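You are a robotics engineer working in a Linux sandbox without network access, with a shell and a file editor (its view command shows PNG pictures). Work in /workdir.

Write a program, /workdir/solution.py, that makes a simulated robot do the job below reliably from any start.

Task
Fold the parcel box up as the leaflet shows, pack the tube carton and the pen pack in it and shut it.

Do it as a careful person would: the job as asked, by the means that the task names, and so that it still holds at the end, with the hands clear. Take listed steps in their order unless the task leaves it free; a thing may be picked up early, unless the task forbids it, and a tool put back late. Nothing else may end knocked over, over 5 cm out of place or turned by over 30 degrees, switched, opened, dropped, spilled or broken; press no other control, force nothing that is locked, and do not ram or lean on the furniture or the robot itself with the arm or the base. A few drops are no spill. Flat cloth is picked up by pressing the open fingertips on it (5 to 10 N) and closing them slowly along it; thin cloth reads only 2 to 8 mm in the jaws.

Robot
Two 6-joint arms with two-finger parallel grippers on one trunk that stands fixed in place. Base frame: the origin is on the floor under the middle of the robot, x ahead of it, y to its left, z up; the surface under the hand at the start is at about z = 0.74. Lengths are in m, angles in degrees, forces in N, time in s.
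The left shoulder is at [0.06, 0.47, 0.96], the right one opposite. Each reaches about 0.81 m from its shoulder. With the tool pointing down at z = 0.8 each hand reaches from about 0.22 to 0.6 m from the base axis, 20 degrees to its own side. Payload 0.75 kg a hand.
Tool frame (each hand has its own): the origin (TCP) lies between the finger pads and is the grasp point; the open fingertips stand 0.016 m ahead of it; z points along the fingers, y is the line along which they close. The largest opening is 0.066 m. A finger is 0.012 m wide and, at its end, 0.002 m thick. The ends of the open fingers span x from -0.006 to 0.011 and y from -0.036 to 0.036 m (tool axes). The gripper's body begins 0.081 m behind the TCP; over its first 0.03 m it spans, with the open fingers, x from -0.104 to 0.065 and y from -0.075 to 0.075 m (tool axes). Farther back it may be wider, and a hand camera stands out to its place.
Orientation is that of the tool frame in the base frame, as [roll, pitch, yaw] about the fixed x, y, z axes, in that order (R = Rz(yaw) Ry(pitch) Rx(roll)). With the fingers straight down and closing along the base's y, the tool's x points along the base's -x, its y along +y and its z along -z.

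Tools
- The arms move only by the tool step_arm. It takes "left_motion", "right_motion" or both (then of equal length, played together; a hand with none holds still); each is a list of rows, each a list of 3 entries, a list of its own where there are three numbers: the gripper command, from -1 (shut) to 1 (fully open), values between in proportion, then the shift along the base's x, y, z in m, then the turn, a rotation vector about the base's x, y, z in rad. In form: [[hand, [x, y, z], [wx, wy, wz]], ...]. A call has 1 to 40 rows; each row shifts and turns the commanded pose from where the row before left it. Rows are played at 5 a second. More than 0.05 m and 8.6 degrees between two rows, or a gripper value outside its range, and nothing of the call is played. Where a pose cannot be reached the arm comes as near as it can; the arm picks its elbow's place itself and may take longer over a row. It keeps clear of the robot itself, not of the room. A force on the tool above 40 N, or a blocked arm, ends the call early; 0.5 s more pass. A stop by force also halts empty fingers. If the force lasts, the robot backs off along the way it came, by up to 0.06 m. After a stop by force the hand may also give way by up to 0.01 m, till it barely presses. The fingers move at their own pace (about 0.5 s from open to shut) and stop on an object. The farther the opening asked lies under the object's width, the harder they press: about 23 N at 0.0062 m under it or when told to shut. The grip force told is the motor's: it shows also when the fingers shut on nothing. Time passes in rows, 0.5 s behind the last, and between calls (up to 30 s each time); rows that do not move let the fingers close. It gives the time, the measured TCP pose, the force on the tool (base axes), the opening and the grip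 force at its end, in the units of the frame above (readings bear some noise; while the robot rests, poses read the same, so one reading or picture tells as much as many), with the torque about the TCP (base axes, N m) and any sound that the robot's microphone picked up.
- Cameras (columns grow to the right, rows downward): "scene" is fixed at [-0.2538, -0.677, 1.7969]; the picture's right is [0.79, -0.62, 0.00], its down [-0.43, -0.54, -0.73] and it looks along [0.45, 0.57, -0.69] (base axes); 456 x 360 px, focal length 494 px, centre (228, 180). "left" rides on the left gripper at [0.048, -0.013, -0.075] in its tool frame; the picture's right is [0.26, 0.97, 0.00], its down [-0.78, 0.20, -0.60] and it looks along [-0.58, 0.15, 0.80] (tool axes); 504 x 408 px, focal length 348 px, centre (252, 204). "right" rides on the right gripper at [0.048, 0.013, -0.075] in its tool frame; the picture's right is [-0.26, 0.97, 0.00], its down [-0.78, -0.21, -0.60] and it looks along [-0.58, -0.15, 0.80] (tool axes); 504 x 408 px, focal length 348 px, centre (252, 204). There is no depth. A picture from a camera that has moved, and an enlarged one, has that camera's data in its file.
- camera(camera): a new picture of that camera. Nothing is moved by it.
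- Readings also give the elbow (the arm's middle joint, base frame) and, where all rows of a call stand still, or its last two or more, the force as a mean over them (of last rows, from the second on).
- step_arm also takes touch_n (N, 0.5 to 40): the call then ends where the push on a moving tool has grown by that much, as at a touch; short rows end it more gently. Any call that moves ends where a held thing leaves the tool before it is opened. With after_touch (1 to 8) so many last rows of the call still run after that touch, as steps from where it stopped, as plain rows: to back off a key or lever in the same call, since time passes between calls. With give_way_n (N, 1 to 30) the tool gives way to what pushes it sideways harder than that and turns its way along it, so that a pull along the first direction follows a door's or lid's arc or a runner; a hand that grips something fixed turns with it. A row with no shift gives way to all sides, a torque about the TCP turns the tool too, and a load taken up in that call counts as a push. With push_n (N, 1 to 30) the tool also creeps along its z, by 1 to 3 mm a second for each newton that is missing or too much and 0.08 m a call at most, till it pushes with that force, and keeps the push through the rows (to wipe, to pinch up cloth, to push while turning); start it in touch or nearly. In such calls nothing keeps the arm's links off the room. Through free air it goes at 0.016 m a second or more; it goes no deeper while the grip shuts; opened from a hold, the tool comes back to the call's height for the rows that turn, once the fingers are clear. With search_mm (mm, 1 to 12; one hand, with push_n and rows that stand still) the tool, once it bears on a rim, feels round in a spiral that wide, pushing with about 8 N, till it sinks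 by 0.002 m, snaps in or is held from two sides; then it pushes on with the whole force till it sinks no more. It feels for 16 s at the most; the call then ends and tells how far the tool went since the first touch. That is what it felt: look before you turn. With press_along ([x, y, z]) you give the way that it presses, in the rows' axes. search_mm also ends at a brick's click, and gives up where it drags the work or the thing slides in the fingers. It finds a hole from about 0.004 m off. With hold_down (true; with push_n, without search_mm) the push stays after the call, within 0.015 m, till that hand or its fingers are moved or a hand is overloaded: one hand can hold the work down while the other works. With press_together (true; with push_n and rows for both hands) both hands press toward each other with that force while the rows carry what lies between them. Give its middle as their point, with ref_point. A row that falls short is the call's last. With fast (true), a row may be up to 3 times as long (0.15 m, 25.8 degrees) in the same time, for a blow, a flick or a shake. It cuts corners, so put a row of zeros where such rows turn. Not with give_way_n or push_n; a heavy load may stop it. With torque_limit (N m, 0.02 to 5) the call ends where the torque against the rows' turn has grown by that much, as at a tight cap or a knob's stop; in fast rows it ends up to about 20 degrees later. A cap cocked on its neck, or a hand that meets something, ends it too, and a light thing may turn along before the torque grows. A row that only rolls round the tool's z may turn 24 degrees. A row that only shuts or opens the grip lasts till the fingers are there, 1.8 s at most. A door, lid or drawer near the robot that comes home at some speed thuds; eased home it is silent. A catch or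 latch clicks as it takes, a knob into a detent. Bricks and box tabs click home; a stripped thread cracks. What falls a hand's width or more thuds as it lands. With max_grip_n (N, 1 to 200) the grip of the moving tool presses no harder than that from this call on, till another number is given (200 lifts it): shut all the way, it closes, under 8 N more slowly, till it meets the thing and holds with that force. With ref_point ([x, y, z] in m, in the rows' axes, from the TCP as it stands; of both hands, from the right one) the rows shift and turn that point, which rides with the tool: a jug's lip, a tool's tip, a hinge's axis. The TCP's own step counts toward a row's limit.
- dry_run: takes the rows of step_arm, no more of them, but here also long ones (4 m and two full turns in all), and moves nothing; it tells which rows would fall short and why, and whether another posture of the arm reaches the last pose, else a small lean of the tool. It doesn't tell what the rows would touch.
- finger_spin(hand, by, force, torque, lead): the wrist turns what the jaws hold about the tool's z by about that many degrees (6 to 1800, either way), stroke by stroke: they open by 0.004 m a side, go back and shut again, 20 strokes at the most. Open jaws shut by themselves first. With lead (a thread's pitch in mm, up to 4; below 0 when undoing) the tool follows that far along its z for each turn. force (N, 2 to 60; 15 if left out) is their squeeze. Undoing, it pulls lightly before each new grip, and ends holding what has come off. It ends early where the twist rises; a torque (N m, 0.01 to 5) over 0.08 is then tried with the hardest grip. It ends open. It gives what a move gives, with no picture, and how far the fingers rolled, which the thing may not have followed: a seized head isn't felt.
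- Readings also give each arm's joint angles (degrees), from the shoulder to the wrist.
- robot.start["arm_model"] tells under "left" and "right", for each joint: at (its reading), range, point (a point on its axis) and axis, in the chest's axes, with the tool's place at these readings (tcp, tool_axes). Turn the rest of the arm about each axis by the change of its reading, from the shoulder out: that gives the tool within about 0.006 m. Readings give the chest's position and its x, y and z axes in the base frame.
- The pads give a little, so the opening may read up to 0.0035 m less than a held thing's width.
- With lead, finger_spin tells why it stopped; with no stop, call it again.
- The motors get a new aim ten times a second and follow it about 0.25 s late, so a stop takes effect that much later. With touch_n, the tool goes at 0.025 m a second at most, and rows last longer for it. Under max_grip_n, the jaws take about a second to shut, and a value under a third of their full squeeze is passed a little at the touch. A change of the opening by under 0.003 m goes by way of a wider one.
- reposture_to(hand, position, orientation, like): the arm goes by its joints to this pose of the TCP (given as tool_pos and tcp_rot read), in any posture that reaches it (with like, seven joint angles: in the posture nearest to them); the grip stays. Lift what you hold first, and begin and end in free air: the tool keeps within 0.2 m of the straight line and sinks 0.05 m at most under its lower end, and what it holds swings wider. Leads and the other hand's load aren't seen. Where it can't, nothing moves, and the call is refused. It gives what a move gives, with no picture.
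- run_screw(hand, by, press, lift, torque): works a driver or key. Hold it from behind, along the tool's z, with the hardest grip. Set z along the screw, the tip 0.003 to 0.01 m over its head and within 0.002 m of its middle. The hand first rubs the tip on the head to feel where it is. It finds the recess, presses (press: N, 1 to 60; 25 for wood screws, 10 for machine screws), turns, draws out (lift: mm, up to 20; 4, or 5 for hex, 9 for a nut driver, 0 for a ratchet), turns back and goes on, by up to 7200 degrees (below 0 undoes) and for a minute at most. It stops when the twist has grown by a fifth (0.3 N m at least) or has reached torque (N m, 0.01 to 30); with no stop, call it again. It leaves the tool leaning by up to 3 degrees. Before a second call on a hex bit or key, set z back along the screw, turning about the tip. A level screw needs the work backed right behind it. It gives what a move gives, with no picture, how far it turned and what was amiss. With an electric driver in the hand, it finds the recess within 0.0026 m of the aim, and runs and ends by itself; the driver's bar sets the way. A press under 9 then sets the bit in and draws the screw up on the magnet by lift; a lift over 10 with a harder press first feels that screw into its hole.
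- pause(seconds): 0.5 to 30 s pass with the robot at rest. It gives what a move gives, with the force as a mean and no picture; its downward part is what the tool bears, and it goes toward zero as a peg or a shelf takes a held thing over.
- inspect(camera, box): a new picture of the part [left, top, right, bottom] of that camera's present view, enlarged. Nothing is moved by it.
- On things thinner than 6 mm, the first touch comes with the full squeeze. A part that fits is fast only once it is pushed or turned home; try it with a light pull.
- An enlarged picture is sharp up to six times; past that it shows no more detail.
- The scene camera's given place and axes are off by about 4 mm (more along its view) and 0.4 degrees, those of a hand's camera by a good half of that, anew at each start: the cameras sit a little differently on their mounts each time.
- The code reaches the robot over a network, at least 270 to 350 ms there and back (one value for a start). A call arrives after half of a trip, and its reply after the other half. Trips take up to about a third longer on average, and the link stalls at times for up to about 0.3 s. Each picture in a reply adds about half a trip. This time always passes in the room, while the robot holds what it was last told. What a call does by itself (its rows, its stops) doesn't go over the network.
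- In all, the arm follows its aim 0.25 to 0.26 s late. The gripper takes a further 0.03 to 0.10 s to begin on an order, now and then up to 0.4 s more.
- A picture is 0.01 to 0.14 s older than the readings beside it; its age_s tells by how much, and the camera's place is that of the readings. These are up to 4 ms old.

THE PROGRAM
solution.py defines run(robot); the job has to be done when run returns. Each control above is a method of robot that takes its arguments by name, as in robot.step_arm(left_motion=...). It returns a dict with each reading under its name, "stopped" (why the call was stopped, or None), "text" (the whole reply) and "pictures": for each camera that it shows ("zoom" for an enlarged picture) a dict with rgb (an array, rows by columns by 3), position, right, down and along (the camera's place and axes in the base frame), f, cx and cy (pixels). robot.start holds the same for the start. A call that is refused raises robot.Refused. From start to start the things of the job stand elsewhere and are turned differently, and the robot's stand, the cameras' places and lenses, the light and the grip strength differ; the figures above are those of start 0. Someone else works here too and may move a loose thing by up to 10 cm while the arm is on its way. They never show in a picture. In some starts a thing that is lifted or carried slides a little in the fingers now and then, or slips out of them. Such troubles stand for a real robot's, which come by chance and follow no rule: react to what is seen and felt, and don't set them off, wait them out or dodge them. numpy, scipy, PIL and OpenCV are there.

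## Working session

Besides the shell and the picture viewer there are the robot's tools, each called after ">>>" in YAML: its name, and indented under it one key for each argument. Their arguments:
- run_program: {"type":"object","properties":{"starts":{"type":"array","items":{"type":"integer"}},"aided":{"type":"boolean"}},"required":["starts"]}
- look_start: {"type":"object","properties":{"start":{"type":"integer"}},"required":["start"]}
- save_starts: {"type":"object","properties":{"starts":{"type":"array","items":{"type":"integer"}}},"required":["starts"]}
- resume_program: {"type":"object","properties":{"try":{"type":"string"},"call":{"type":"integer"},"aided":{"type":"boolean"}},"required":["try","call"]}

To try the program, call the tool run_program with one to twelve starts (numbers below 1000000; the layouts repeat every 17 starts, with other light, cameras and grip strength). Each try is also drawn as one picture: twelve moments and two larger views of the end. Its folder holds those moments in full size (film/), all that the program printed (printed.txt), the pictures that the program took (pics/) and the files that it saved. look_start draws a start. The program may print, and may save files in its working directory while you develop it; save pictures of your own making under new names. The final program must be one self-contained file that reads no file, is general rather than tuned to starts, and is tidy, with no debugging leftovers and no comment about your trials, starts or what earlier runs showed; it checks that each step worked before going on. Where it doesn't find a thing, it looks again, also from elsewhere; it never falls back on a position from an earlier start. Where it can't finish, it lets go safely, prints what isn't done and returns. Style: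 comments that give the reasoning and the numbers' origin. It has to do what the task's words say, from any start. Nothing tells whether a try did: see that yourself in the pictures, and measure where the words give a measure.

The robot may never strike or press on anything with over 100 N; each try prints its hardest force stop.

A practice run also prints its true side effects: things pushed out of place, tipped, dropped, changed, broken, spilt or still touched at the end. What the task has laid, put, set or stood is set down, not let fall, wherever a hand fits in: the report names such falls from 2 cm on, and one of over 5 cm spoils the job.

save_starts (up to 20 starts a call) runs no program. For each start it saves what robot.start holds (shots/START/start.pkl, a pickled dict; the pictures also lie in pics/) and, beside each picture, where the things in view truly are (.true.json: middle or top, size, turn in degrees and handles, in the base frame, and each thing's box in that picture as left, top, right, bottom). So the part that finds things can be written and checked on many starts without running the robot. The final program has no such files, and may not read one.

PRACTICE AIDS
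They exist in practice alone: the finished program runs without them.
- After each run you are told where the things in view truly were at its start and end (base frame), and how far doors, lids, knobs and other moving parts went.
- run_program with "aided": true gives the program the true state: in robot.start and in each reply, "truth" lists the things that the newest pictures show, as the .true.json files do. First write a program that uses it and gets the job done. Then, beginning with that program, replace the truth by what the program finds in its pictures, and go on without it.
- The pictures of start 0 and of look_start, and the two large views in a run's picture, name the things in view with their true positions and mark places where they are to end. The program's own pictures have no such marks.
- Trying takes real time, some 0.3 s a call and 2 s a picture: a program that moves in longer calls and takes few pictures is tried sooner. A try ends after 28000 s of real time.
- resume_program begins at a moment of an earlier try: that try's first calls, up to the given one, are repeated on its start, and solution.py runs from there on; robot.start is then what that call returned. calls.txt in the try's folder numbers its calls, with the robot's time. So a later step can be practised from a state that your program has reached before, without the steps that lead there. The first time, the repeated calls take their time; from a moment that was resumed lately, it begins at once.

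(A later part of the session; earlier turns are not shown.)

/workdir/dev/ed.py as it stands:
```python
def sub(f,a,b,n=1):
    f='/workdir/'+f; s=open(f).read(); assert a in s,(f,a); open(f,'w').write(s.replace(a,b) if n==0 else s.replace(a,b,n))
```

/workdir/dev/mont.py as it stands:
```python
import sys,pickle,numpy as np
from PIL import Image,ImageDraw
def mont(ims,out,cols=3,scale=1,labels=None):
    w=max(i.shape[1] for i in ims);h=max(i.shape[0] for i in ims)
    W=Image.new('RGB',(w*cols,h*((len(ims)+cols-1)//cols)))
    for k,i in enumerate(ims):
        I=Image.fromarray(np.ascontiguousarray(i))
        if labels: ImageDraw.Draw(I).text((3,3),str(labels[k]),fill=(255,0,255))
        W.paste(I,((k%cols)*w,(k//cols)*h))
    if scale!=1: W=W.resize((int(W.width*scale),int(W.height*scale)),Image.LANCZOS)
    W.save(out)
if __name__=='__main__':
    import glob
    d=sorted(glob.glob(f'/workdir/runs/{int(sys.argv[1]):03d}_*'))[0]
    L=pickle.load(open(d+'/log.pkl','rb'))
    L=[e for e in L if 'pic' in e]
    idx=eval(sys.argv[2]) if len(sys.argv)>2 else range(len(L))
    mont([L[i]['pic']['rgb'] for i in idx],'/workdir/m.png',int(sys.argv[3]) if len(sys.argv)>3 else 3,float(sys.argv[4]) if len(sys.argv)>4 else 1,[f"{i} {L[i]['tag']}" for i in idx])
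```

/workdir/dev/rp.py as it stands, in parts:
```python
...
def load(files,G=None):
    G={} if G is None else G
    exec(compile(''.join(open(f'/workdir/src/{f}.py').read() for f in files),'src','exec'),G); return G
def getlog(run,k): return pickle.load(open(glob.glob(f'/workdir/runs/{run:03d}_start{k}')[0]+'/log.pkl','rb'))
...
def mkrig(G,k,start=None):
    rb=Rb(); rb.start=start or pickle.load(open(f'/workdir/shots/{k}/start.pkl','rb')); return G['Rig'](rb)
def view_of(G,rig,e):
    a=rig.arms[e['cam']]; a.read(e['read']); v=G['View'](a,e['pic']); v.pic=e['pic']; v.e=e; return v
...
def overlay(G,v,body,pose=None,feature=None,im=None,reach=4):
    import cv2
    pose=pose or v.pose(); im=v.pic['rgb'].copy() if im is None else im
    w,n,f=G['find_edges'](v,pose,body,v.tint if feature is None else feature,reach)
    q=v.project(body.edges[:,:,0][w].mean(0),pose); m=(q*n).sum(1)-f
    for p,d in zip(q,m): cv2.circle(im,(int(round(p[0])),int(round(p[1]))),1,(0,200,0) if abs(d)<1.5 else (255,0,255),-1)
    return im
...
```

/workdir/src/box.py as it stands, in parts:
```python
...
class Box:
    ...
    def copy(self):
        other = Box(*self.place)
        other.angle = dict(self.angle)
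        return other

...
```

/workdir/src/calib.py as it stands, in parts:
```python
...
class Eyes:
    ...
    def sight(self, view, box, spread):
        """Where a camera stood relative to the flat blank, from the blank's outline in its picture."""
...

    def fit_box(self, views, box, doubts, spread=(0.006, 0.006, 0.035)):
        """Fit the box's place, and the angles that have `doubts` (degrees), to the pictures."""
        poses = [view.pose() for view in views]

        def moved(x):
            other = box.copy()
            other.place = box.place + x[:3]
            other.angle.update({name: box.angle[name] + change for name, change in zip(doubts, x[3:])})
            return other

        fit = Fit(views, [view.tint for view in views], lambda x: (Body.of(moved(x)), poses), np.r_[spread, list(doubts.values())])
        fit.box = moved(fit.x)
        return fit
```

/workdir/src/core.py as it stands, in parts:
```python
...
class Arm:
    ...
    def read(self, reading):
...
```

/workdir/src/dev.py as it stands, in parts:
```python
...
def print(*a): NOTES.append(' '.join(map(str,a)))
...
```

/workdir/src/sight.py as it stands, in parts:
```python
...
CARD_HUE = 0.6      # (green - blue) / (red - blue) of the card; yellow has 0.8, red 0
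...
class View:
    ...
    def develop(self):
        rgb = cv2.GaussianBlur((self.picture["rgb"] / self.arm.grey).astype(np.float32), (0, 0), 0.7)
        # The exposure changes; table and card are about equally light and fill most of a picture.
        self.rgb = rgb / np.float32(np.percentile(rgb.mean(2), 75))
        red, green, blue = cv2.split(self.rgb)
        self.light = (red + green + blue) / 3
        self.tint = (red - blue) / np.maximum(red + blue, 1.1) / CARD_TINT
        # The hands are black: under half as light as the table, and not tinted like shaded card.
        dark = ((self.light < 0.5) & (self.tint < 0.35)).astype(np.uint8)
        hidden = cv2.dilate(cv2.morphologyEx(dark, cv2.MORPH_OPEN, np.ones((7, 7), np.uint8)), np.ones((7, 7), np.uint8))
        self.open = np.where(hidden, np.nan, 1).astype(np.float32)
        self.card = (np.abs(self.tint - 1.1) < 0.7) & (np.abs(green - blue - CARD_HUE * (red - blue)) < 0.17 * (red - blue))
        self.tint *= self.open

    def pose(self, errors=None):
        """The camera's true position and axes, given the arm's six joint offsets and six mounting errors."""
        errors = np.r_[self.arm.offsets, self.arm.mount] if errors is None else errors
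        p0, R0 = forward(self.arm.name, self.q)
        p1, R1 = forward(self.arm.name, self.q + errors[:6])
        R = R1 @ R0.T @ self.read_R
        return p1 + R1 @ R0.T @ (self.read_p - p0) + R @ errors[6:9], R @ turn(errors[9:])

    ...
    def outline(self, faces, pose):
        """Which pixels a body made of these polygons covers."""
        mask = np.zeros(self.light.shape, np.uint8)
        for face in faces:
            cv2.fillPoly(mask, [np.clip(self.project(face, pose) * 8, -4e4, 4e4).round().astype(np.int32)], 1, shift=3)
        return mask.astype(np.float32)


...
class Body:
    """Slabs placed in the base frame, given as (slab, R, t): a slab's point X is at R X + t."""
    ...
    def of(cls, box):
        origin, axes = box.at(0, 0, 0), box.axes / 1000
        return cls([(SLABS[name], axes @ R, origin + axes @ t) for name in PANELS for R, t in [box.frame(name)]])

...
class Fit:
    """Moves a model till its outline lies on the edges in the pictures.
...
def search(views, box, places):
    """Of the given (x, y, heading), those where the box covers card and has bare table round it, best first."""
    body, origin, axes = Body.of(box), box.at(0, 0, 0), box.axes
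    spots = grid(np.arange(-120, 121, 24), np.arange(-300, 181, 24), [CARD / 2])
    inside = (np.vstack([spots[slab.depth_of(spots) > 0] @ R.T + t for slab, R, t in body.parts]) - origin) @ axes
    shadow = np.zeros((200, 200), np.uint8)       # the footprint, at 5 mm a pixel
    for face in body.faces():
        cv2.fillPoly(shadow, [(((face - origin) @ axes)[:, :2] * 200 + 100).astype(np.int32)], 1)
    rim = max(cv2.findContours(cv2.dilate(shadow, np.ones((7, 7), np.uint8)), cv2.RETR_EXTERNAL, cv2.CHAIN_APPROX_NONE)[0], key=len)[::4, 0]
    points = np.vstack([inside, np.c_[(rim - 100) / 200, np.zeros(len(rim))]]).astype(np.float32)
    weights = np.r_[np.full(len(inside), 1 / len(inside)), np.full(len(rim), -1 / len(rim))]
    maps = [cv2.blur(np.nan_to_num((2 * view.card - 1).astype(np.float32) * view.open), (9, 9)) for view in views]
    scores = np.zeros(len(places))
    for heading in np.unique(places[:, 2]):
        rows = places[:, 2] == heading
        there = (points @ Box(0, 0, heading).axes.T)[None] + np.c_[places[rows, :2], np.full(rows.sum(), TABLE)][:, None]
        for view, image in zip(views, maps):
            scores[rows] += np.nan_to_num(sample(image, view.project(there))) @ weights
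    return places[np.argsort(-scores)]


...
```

```bash
cd /workdir && ls runs/064_start1 runs/054_start1; ls runs/064_start1/pics | wc -l; ls -l --time-style=full-iso runs/064_start*/notes.txt; sed -n 95,104p runs/064_start1/calls.txt | cut -c1-200; grep -A32 ' hook ' runs/064_start10/notes.txt | cut -c1-200 | sed 's/FBE=82//;s/NBE=82//' | tail -22; python3 - <<'E'
import pickle
L=pickle.load(open('/workdir/runs/064_start10/log.pkl','rb'))
for e in L:
    if 276<=e.get('n',0)<=290: print(e['n'],e['call'],e['read']['left_ft_force'],e['read']['left_tool_pos'],e['read']['left_grip_width'])
E
```

```text
runs/054_start1:
calls.txt
film
film.png
log.pkl
pics
printed.txt
solution.py

runs/064_start1:
calls.txt
film
film.png
log.pkl
notes.txt
pics
printed.txt
solution.py
226
-rw-r--r-- 1 agent agent 19892 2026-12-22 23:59:04.279255841 +0000 runs/064_start1/notes.txt
-rw-r--r-- 1 agent agent 13251 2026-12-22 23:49:08.383828859 +0000 runs/064_start10/notes.txt
-rw-r--r-- 1 agent agent 19863 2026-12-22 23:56:04.364058257 +0000 runs/064_start13/notes.txt
-rw-r--r-- 1 agent agent  2420 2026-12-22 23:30:33.824378318 +0000 runs/064_start15/notes.txt
-rw-r--r-- 1 agent agent 18193 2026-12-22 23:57:31.058085781 +0000 runs/064_start16/notes.txt
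-rw-r--r-- 1 agent agent  2240 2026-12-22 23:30:26.553816094 +0000 runs/064_start4/notes.txt
95 205.1 s step_arm
96 206.4 s step_arm
97 209.3 s step_arm
98 211.3 s step_arm
99 214.2 s step_arm
100 220.8 s step_arm
101 223.8 s step_arm
102 227.5 s step_arm
103 229.1 s step_arm
104 232.5 s step_arm
275 88/112 O[86.7 33.9] FW=84 WT=88 IW=26 FS=92 FFE=99  NS=90 NFE=89  @0.358,0.045,-269 l [-1.1 65.6 36.3] F[-7.3  8.1 20.4] w37.4
277 89/125 O[88.4 22.8] FW=88 WT=97 IW=40 FS=90 FFE=90  NS=90 NFE=90  @0.358,0.049,-269 l [-1.3 65.2 23. ] F[-2.1  3.7  4. ] w33.3
STOPPED 278 stopped in row 1 (left hand): the held thing left the tool; the commanded pose is now the 
STOPPED 279 stopped in row 2 (left hand): the held thing left the tool; the commanded pose is now the 
280 90/140 O[85.4 22.3] FW=88 WT=97 IW=49 FS=90 FFE=90  NS=90 NFE=90  @0.359,0.045,-270 l [-1.2 68.9 21.4] F[-1.4  2.7  3.2] w27.9
281 90/155 O[81.8 22.4] FW=89 WT=97 IW=61 FS=90 FFE=90  NS=90 NFE=90  @0.360,0.042,-270 l [-1.3 71.9 21.3] F[-3.1  4.2  7.4] w20.9
282 90/168 O[80.8 22.1] FW=89 WT=84 IW=79 FS=89 FFE=90  NS=90 NFE=90  @0.360,0.041,-270 l [-1.  73.4 21.3] F[ 1.9 -0.9  7.7] w17.8
283 90/180 O[80.9 22.1] FW=88 WT=81 IW=85 FS=88 FFE=90  NS=90 NFE=90  @0.360,0.041,-270 l [-1.1 74.1 21.4] F[ 1.8 -2.7  3. ] w16.6
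284 pinched FW=90 WT=70 IW=110 FS=88 FFE=90  NS=90 NFE=90  @0.360,0.042,90 l [ 0.1 76.4 21.3] F[ 2.1 -2.8  2.6] w9.1
288 let go FW=90 WT=76 IW=102 FS=88 FFE=90  NS=90 NFE=90  @0.359,0.044,90 l [-0.2 74.6 67.7] F[-0.4  0.6 -1.8] w29.8
== 298 t=754 locked FW=90 WT=76 IW=102 FS=88 FFE=90  NS=90 NFE=90  @0.356,0.043,90 drift [ 0.8  0.4 -0.9] fit [-0.5 -1.6 -0.3] 598 1.0
302 slid FW=90 WT=76 IW=104 FS=89 FFE=nan  NS=90 NFE=nan  @0.404,0.160,90 l [-4.7 76.7 23.8] F[ 2.6 -1.8 -2.1] w8.4
307 tilted FW=90 WT=76 IW=104 FS=89 FFE=nan  NS=90 NFE=nan  @0.403,0.161,-270 l [-4.4 78.  25.9] F[ 2.5 -2.2 -2.1] w8.4 r [  -2.5 -317.4   34.6] F[ 0.7 -0.2 -1.1] w65.8
311 held FW=90 WT=78 IW=101 BW=3 LID=2 FS=89 FFE=nan  NS=90 NFE=nan  @0.404,0.161,-270 l [ -5.4 -40.8   2.9] F[-0.2  1.1 17.9] w0.0 r [  -3.7 -276.5   32.2] F[-1.1 -1.4  0.6] w65.9
312 bent FW=90 WT=78 IW=100 BW=29 LID=13 FL=2 FS=89 FFE=nan  NS=89 NFE=nan  @0.404,0.161,-270 l [ -5.3 -40.8   2.9] F[-2.9  2.7 18.9] w0.0 r [  -1.3 -220.7  155. ] F[-0.1 -1.1 -2.5] w65.9
314 rest FW=90 WT=79 IW=100 BW=8 FS=89 FFE=nan  NS=89 NFE=nan  @0.404,0.161,-270 l [ -5.  -40.4  16.5] F[ 1.  -0.8 -1.2] w0.0 r [  -5.1 -317.5   45.6] F[ 2.3  1.5 -3. ] w65.8
== 324 t=813 back bent FW=90 WT=79 IW=100 BW=8 FS=89 FFE=90  NS=89 NFE=90  @0.401,0.160,90 drift [ 1.2 -0.2  0. ] fit [-0.1 -1.3  0.3] 600 0.99
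328 flat FW=90 WT=79 IW=100 BW=7 FS=89 FFE=nan  NS=89 NFE=nan  NW=17 @0.411,0.158,88 l [ -19.7 -206.1    3.1] F[-1.1  1.4 21.7] w0.0 r [-124.3 -232.5   30.7] F[-1.1 -1.9 -3. ] w65.9
329 85 FW=90 WT=79 IW=100 BW=6 FS=89 FFE=nan  NS=89 NFE=nan  NW=54 @0.418,0.164,89 l [ -22.8 -207.1    3. ] F[ 1.8  1.7 21.7] w0.0 r [-113.8 -231.6   45.4] F[-12.   -7.4   1.8] w65.9
330 shut FW=90 WT=79 IW=100 BW=6 FS=89 FFE=nan  NS=89 NFE=nan  NW=29 @0.418,0.164,89 l [ -23.  -207.3    3. ] F[ 1.2  3.1 24.5] w0.0 r [-144.8 -252.6   19.9] F[ 1.9 -0.2  1. ] w0.0
331 120 FW=90 WT=79 IW=100 BW=6 FS=89 FFE=nan  NS=89 NFE=nan  NW=100 @0.418,0.164,89 l [ -22.8 -207.3    2.9] F[ 0.5  2.9 23.6] w0.0 r [ -91.7 -251.1   27.3] F[-6.7 -1.5  5.7] w0.0
333 over FW=90 WT=79 IW=100 BW=6 FS=89 FFE=nan  NS=89 NFE=nan  NW=132 @0.418,0.164,89 l [ -22.7 -207.3    2.9] F[ 0.3  3.6 23.8] w0.0 r [ -84.4 -249.4   12.6] F[-6.4 -3.   7.5] w0.0
276 step_arm [-3.3, 4.3, 14.2] [0.3567, 0.1135, 0.789] 0.0373
277 step_arm [-2.2, 3.7, 4.0] [0.3569, 0.1154, 0.7789] 0.0333
278 step_arm [0.2, 0.0, 2.1] [0.3572, 0.1149, 0.7787] 0.0342
279 step_arm [2.3, -2.5, 1.3] [0.3598, 0.1131, 0.7769] 0.0304
280 step_arm [-1.4, 2.7, 3.2] [0.3595, 0.1139, 0.7773] 0.0279
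281 step_arm [-3.1, 4.2, 7.4] [0.3604, 0.1132, 0.7772] 0.0209
282 step_arm [1.9, -0.9, 7.7] [0.3605, 0.1139, 0.7772] 0.0178
283 step_arm [1.8, -2.7, 3.0] [0.3603, 0.1147, 0.7773] 0.0166
284 step_arm [2.1, -2.8, 2.6] [0.3615, 0.1179, 0.7772] 0.0091
285 step_arm [-1.6, 2.1, 23.5] [0.3616, 0.1179, 0.777] 0.0091
286 step_arm [-3.1, 3.3, 28.3] [0.3617, 0.1179, 0.7769] 0.0091
287 step_arm [-4.9, 5.2, 32.1] [0.3618, 0.1177, 0.7766] 0.0091
288 step_arm [-0.4, 0.6, -1.8] [0.3607, 0.1179, 0.8235] 0.0298
289 step_arm [2.6, -1.8, 0.8] [0.3468, 0.2119, 0.9935] 0.0655
290 step_arm [2.9, -2.7, 0.3] [0.3467, 0.212, 0.9936] 0.0655
```

```bash
cd /workdir && for r in 054 055; do cut -c1-200 runs/${r}_start1/printed.txt | grep -E 'NW|FaW' | head -24; done; for k in 10 13 16; do grep -A7 'back bent' runs/064_start$k/notes.txt | sed -E 's/(FW|WT|IW|FS|FFE|FBE|NS|NFE|NBE)=[0-9nan]+ //g'; done
```

```text
27 flat FW=89 WT=80 IW=99 BW=6 FS=89 FFE=nan FBE=81 NS=90 NBE=82 NW=35 @0.400,0.158,88 l [ -16.6 -204.1    6. ] F[-0.8  1.8 23.8] w0.2 r [-117.  -233.1   33.6] F[-0.4 -1.8 -5.3] w66.0
29 wing 45 FW=89 WT=80 IW=99 BW=6 FS=89 FFE=nan FBE=81 NS=90 NBE=82 NW=44 @0.401,0.160,89 l [ -18.7 -204.2    6. ] F[ 1.6  1.7 23.7] w0.2 r [-116.6 -232.4   37.7] F[-10.5  -6.   -4.6] w66.0
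30 wing 70 FW=89 WT=80 IW=99 BW=6 FS=89 FFE=nan FBE=81 NS=90 NBE=82 NW=98 @0.401,0.160,89 l [ -18.1 -203.5    5.7] F[ 0.4  2.6 24.8] w0.2 r [ -96.  -236.1   42.7] F[-8.9 -4.9  1.5] w50.3
31 wing 90 FW=89 WT=80 IW=99 BW=6 FS=89 FFE=nan FBE=81 NS=90 NBE=82 NW=117 @0.401,0.160,89 l [ -18.  -203.5    5.7] F[ 1.5  1.6 24.7] w0.2 r [ -84.5 -240.3   35.1] F[-6.9 -0.   1.9] w19.3
33 wing 115 FW=89 WT=80 IW=99 BW=6 FS=89 FFE=nan FBE=81 NS=90 NBE=82 NW=135 @0.401,0.160,89 l [ -17.9 -203.5    5.7] F[-0.2  1.9 26.6] w0.2 r [ -71.  -249.4   27.6] F[-2.6  0.9  0.5] w0.0
34 wing 135 FW=89 WT=80 IW=99 BW=6 FS=89 FFE=nan FBE=81 NS=90 NBE=82 NW=150 @0.401,0.160,89 l [ -17.9 -203.5    5.7] F[ 0.9  3.3 26.1] w0.2 r [ -62.7 -252.1   22.6] F[-3.9 -0.9  4.8] w0.0
35 wing 158 FW=89 WT=80 IW=99 BW=6 FS=89 FFE=nan FBE=81 NS=90 NBE=82 NW=172 @0.401,0.160,89 l [ -17.9 -203.5    5.6] F[-0.1  1.9 25.2] w0.2 r [ -61.8 -252.1    8.7] F[-4.5 -5.5  9.4] w0.0
39 up FW=89 WT=80 IW=99 BW=6 FS=89 FFE=nan FBE=81 NS=90 NBE=82 NW=102 @0.402,0.161,89 l [ -23.6 -201.3   33.2] F[ 2.8 -3.4 -1.7] w0.2 r [-111.6 -316.9   70.4] F[ 1.   1.3 -1.6] w0.0
41 near FW=89 WT=80 IW=99 BW=6 FS=89 FFE=nan FBE=81 NS=90 NBE=82 NW=102 @0.402,0.161,89
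8 flat FW=nan WT=80 IW=99 BW=6 FS=89 FBE=81 FaW=21 NS=90 NBE=82 @0.400,0.160,89 l [  22.4 -204.7    5.6] F[-2.9  4.7 26.9] w0.0 r [ 127.8 -228.6   36.6] F[-0.6 -2.5 -3.7] w65.9
11 wing 45 FW=89 WT=80 IW=99 BW=6 FS=nan FBE=nan FaW=38 NS=90 NBE=82 NW=102 @0.400,0.160,89 l [  22.3 -204.6    5.6] F[-3.7  4.9 27.2] w0.0 r [ 117.5 -234.5   45.2] F[ 9.5 -0.  -5.3] w65.9
12 wing 70 FW=89 WT=80 IW=99 BW=6 FS=nan FBE=nan FaW=52 NS=90 NBE=82 NW=102 @0.400,0.160,89 l [  22.3 -204.6    5.6] F[-2.5  4.3 27.1] w0.0 r [ 111.3 -238.5   39.5] F[11.8 -1.3 -2.7] w50.3
13 wing 90 FW=89 WT=80 IW=99 BW=6 FS=nan FBE=nan FaW=71 NS=90 NBE=82 NW=102 @0.400,0.160,89 l [  22.3 -204.6    5.6] F[-0.9  1.5 26.6] w0.0 r [ 105.4 -244.4   32.5] F[11.4 -1.7  3.1] w20.2
15 wing 115 FW=89 WT=80 IW=99 BW=6 FS=nan FBE=nan FaW=136 NS=90 NBE=82 NW=102 @0.400,0.160,89 l [  22.3 -204.6    5.5] F[-1.4  3.6 27.3] w0.0 r [  75.3 -237.3   24. ] F[4.4 0.8 2.5] w0.0
16 wing 135 FW=89 WT=80 IW=99 BW=6 FS=nan FBE=nan FaW=172 NS=90 NBE=82 NW=102 @0.400,0.160,89 l [  22.4 -204.6    5.5] F[-2.6  4.3 28.3] w0.0 r [  52.6 -234.6    9.7] F[4.3 2.6 0.7] w0.0
17 wing 158 FW=89 WT=80 IW=99 BW=6 FS=nan FBE=nan FaW=172 NS=90 NBE=82 NW=102 @0.400,0.160,89 l [  22.5 -204.5    5.4] F[-0.4  2.2 26. ] w0.0 r [  52.3 -234.6    9.3] F[ 1.  -1.5 15.8] w0.0
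21 up FW=89 WT=80 IW=99 BW=6 FS=nan FBE=nan FaW=103 NS=90 NBE=82 NW=102 @0.400,0.161,89 l [  20.3 -201.2   24.5] F[ 3.9 -3.6 -1.8] w0.0 r [ 111.3 -310.2   68.7] F[ 3.1  1.3 -2.5] w0.0
28 under FW=89 WT=80 IW=99 BW=6 FS=89 FBE=nan FaW=103 NS=90 NBE=82 NW=102 @0.400,0.161,89 l [   1.6 -202.6   26.8] F[-1.6  1.5  0.9] w0.0 r [   2.3 -282.2   36.1] F[-1.3 -0.8  1. ] w66.1
29 flat FW=89 WT=80 IW=98 BW=5 FL=25 FS=89 FBE=nan FaW=103 NS=90 NBE=82 NW=102 @0.400,0.162,89 l [   2.3 -206.7    5.7] F[ 0.9 -0.8 25. ] w0.0 r [   3.1 -281.5   36.1] F[-0.1 -0.8 -3.1] w66.1
31 flap 45 FW=89 WT=80 IW=98 BW=5 FL=50 FS=89 FBE=nan FaW=103 NS=90 NBE=82 NW=102 @0.400,0.162,89 l [   2.3 -206.7    5.7] F[-0.2  2.8 27.9] w0.0 r [   1.8 -275.9   47.9] F[ 1.6 -2.3 -9.2] w66.1
32 flap 70 FW=89 WT=80 IW=98 BW=5 FL=82 FS=89 FBE=nan FaW=103 NS=90 NBE=82 NW=102 @0.400,0.162,89 l [   2.4 -206.6    5.7] F[-0.1  1.  26.5] w0.0 r [  -0.3 -263.6   57.4] F[-0.4 -3.8 -4.7] w66.1
33 flap 90 FW=89 WT=80 IW=98 BW=5 FL=105 FS=89 FBE=nan FaW=103 NS=90 NBE=82 NW=102 @0.400,0.162,89 l [   2.4 -206.6    5.6] F[ 0.7  0.7 26.7] w0.0 r [  -3.4 -258.3   50.4] F[-2.3 -4.2  2. ] w40.2
35 flap 115 FW=89 WT=80 IW=98 BW=5 FL=56 FS=89 FBE=nan FaW=103 NS=90 NBE=82 NW=102 @0.400,0.162,89 l [   2.4 -206.7    5.6] F[-0.5  0.8 27.8] w0.0 r [ -13.3 -258.4   24.7] F[-1.5 -0.7  1.2] w0.0
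36 flap 135 FW=89 WT=80 IW=98 BW=5 FL=52 FS=89 FBE=nan FaW=103 NS=90 NBE=82 NW=102 @0.400,0.162,89 l [   2.4 -206.7    5.6] F[ 0.6  1.7 27.1] w0.0 r [ -11.9 -255.2   15.7] F[-2.5 -1.1  2.5] w0.0
37 flap 160 FW=89 WT=80 IW=98 BW=5 FL=36 FS=89 FBE=nan FaW=103 NS=90 NBE=82 NW=102 @0.400,0.162,89 l [   2.5 -206.6    5.6] F[ 0.4 -0.7 25. ] w0.0 r [  -8.3 -254.3    4.6] F[-4.5 -4.9 10.4] w0.0
41 up FW=89 WT=80 IW=98 BW=5 FL=42 FS=89 FBE=nan FaW=103 NS=90 NBE=82 NW=102 @0.400,0.163,89 l [  -0.5 -202.5   23.2] F[ 3.4 -3.7 -1.7] w0.0 r [  -0.9 -322.9   48.6] F[ 1.5  1.1 -1.8] w0.0
43 flap FW=89 WT=80 IW=98 BW=5 FL=42 FS=89 FBE=81 FaW=103 NS=90 NBE=82 NW=102 @0.400,0.163,89
48 slid FW=90 WT=81 IW=100 BW=6 FL=42 FS=89 FBE=81 FaW=103 NS=90 NBE=82 NW=102 @0.391,0.041,-269 l [-0.7 79.7 24.4] F[-2.6  3.6  2. ] w8.3
51 slid FW=89 WT=81 IW=98 BW=6 FL=42 FS=89 FBE=81 FaW=103 NS=90 NBE=82 NW=102 @0.391,0.041,-269
== 324 t=813 back bent BW=8 @0.401,0.160,90 drift [ 1.2 -0.2  0. ] fit [-0.1 -1.3  0.3] 600 0.99
328 flat BW=7 NW=17 @0.411,0.158,88 l [ -19.7 -206.1    3.1] F[-1.1  1.4 21.7] w0.0 r [-124.3 -232.5   30.7] F[-1.1 -1.9 -3. ] w65.9
329 85 BW=6 NW=54 @0.418,0.164,89 l [ -22.8 -207.1    3. ] F[ 1.8  1.7 21.7] w0.0 r [-113.8 -231.6   45.4] F[-12.   -7.4   1.8] w65.9
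330 shut BW=6 NW=29 @0.418,0.164,89 l [ -23.  -207.3    3. ] F[ 1.2  3.1 24.5] w0.0 r [-144.8 -252.6   19.9] F[ 1.9 -0.2  1. ] w0.0
331 120 BW=6 NW=100 @0.418,0.164,89 l [ -22.8 -207.3    2.9] F[ 0.5  2.9 23.6] w0.0 r [ -91.7 -251.1   27.3] F[-6.7 -1.5  5.7] w0.0
333 over BW=6 NW=132 @0.418,0.164,89 l [ -22.7 -207.3    2.9] F[ 0.3  3.6 23.8] w0.0 r [ -84.4 -249.4   12.6] F[-6.4 -3.   7.5] w0.0
335 up BW=6 NW=77 @0.417,0.164,88 l [ -28.6 -206.9   24.9] F[ 3.  -4.1 -1.3] w0.0 r [-115.  -323.4   71.6] F[ 2.1  1.9 -3. ] w0.0
== 345 t=870 near wing BW=6 NW=77 @0.414,0.163,88 drift [13.1  4.3 -2.3] fit [ 0.2 -1.4  0.4] 618 0.99
== 319 t=781 back bent BW=8 @0.401,0.159,91 drift [ 1.  -0.7  1. ] fit [ 0.  -0.2 -0.2] 499 0.99
325 flat BW=6 NW=14 @0.401,0.161,90 l [ -17.5 -208.     2.8] F[ 0.1  1.8 23.8] w0.1 r [-119.6 -232.6   29.5] F[-0.4 -1.1 -3.4] w66.2
326 85 BW=6 NW=30 @0.409,0.166,-270 l [ -16.  -208.1    2.6] F[ 0.5  3.5 21.4] w0.1 r [-113.6 -233.8   37.4] F[-12.2  -3.5  -5. ] w66.2
327 shut BW=6 NW=13 @0.409,0.167,-269 l [ -19.2 -208.6    2.6] F[ 0.6  4.2 23.4] w0.1 r [-143.9 -251.4   17.9] F[0.8 0.8 1.2] w0.3
328 120 BW=6 NW=28 @0.413,0.171,-269 l [ -17.  -208.6    2.6] F[ 3.3  2.4 22. ] w0.1 r [-120.5 -251.7   16.6] F[-19.4  -9.1   7.4] w0.3
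330 over BW=6 NW=2 @0.418,0.174,-269 l [ -16.1 -207.9    2.5] F[ 4.   4.9 22.7] w0.1 r [-124.3 -251.8    1.1] F[-23.1 -13.1  10.9] w0.3
332 up BW=5 NW=11 @0.414,0.169,90 l [ -33.9 -212.    27.4] F[ 3.  -2.7 -2.5] w0.1 r [-119.2 -327.1   71.6] F[ 1.3  1.9 -2.4] w0.3
== 342 t=840 near wing BW=5 NW=11 @0.417,0.166,90 drift [16.   7.2 -0.8] fit [-0.2 -0.5 -0.6] 509 0.96
== 338 t=824 back bent BW=8 @0.402,-0.160,-91 drift [ 1.6  0.4 -1. ] fit [0.  0.  0.1] 622 0.99
344 flat BW=7 NW=20 @0.406,-0.161,-89 r [ -16.9 -205.5    2.9] F[-0.6  1.5 19. ] w0.1 l [-121.9 -232.4   30. ] F[-1.3 -1.6 -2.9] w66.2
345 85 BW=7 NW=70 @0.413,-0.166,-90 r [ -19.7 -205.5    2.7] F[ 0.5  1.1 20.8] w0.1 l [-106.  -231.    48.8] F[-7.3 -2.  -0.8] w66.1
346 shut BW=7 NW=34 @0.413,-0.166,-90 r [ -19.8 -205.6    2.8] F[ 0.5  4.  22.1] w0.1 l [-144.5 -251.    19.4] F[-0.4  1.1  0.7] w0.1
347 120 BW=7 NW=100 @0.413,-0.166,-90 r [ -19.7 -205.6    2.7] F[ 1.   2.2 21.4] w0.1 l [ -90.9 -251.2   25.2] F[-7.  -1.6  5.4] w0.1
349 over BW=7 NW=134 @0.413,-0.166,-90 r [ -19.6 -205.6    2.7] F[-0.1  3.  21.8] w0.1 l [ -82.9 -250.6   12.1] F[-7.9 -2.2  5.8] w0.1
351 up BW=7 NW=78 @0.413,-0.166,-89 r [ -25.3 -207.    32.4] F[ 3.6 -3.7 -2.1] w0.1 l [-113.7 -324.7   70.8] F[ 2.2  1.6 -3. ] w0.1
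== 361 t=884 near wing BW=7 NW=78 @0.414,-0.165,-89 drift [12.  -5.   1.9] fit [-0.3 -0.1 -0.2] 595 0.99
```

```bash
cd /workdir && cat > dev/lk.py <<'E'
import sys; sys.path.insert(0,'/workdir/dev')
from rp import *
def looks(run,k):
    L=getlog(run,k); out=[]; pics=[]
    for e in L:
        if e['call']=='camera' and e['cam']!='scene' and e['tag']: pics.append(e)
        if e['call']=='look': e['pics']=pics; pics=[]; out.append(e)
    return out
if __name__=='__main__':
    K=looks(int(sys.argv[1]),int(sys.argv[2])); tags=sys.argv[3].split(',')
    P=[p for e in K if e['tag'] in tags for p in e['pics']]
    mont([p['pic']['rgb'] for p in P],'/workdir/m.png',4,float(sys.argv[4]) if len(sys.argv)>4 else .8,[p['tag']+' '+p['cam'] for p in P])
E
python3 dev/lk.py 64 16 "back ears,propped,hook,far wing,packed" .8
```

```text
(no output)
```

View /workdir/m.png

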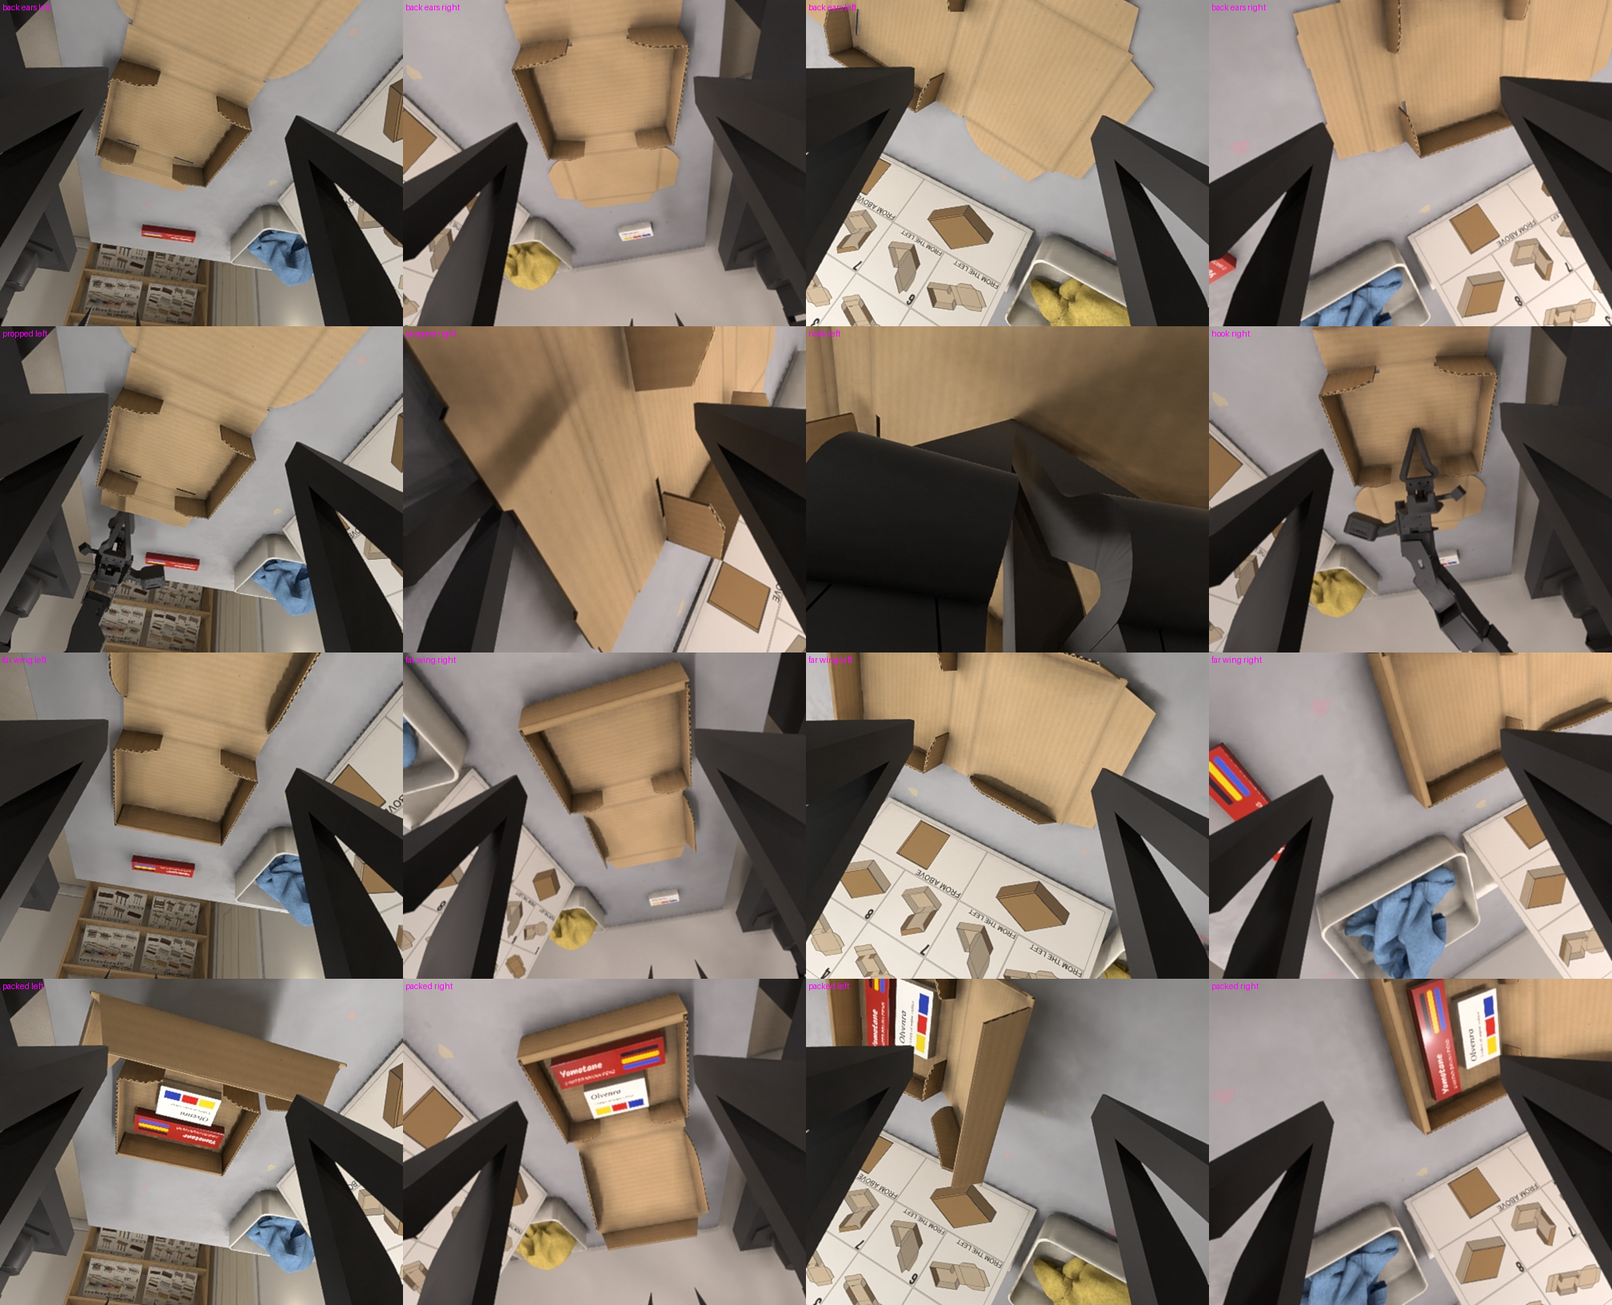

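```bash
cd /workdir
python3 - <<'E'
import sys; sys.path.insert(0,'dev')
from ed import sub
s=open('src/calib.py').read()
i=s.index('    def fit_box(')
s=s[:i]+'''    def fit_box(self, views, box, panels, spread):
        """Fit the box's place and the angles of `panels` to the pictures."""
        box, poses = box.copy(), [view.pose() for view in views]

        def cover(name, angle):
            box.angle[name] = angle
            faces = list(Body.of(box).faces())
            return sum((view.outline(faces, pose) * view.vote).sum() for view, pose in zip(views, poses))

        # A fold that failed is too far off for the edges to be matched: first try each one all round.
        for name in panels:
            meant = box.angle[name]
            box.angle[name] = max([meant, *range(0, 121, 12)], key=lambda angle: cover(name, angle) + 150 * (angle == meant))

        def moved(x):
            other = box.copy()
            other.place = box.place + x[:3]
            other.angle.update({name: box.angle[name] + change for name, change in zip(panels, x[3:])})
            return other

        fit = Fit(views, [view.tint for view in views], lambda x: (Body.of(moved(x)), poses), np.r_[spread, [10] * len(panels)])
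        fit.box = moved(fit.x)
        return fit
'''
open('src/calib.py','w').write(s)
sub('src/sight.py','''        self.card = (np.abs(self.tint - 1.1) < 0.7) & (np.abs(green - blue - CARD_HUE * (red - blue)) < 0.17 * (red - blue))
''','''        card = (np.abs(self.tint - 1.3) < 0.9) & (np.abs(green - blue - CARD_HUE * (red - blue)) < 0.17 * (red - blue))
        self.vote = np.where(hidden, 0, 2 * card - 1).astype(np.float32)    # card 1, hidden 0, anything else -1
''')
sub('src/sight.py','''cv2.blur(np.nan_to_num((2 * view.card - 1).astype(np.float32) * view.open), (9, 9))''','cv2.blur(view.vote, (9, 9))')
E
cat > dev/l1.py <<'E'
from lk import *
G=load(['core','box','sight','calib']); np.set_printoptions(precision=1,suppress=True,linewidth=200)
def views(rig,e,idx=None):
    for n,a in rig.arms.items(): a.offsets,a.mount,a.grey=e['cal'][n]
    return [view_of(G,rig,p) for i,p in enumerate(e['pics']) if idx is None or i in idx]
def bx(t): b=G['Box'](*t[0]); b.angle.update(t[1]); return b
if __name__=='__main__':
    ims=[]
    for k,tag in((1,'back ears'),(10,'locked'),(13,'shut'),(16,'packed')):
        rig=mkrig(G,k); e=[e for e in looks(64,k) if e['tag']==tag][0]
        for v in views(rig,e,(0,1)):
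            ims+=[overlay(G,v,G['Body'].of(bx(e['true']))),np.repeat(((v.vote+1)*127).astype(np.uint8)[...,None],3,2)]
    mont(ims,'/workdir/m.png',4,.8)
E
cd dev && python3 l1.py
```

```text
(no output)
```

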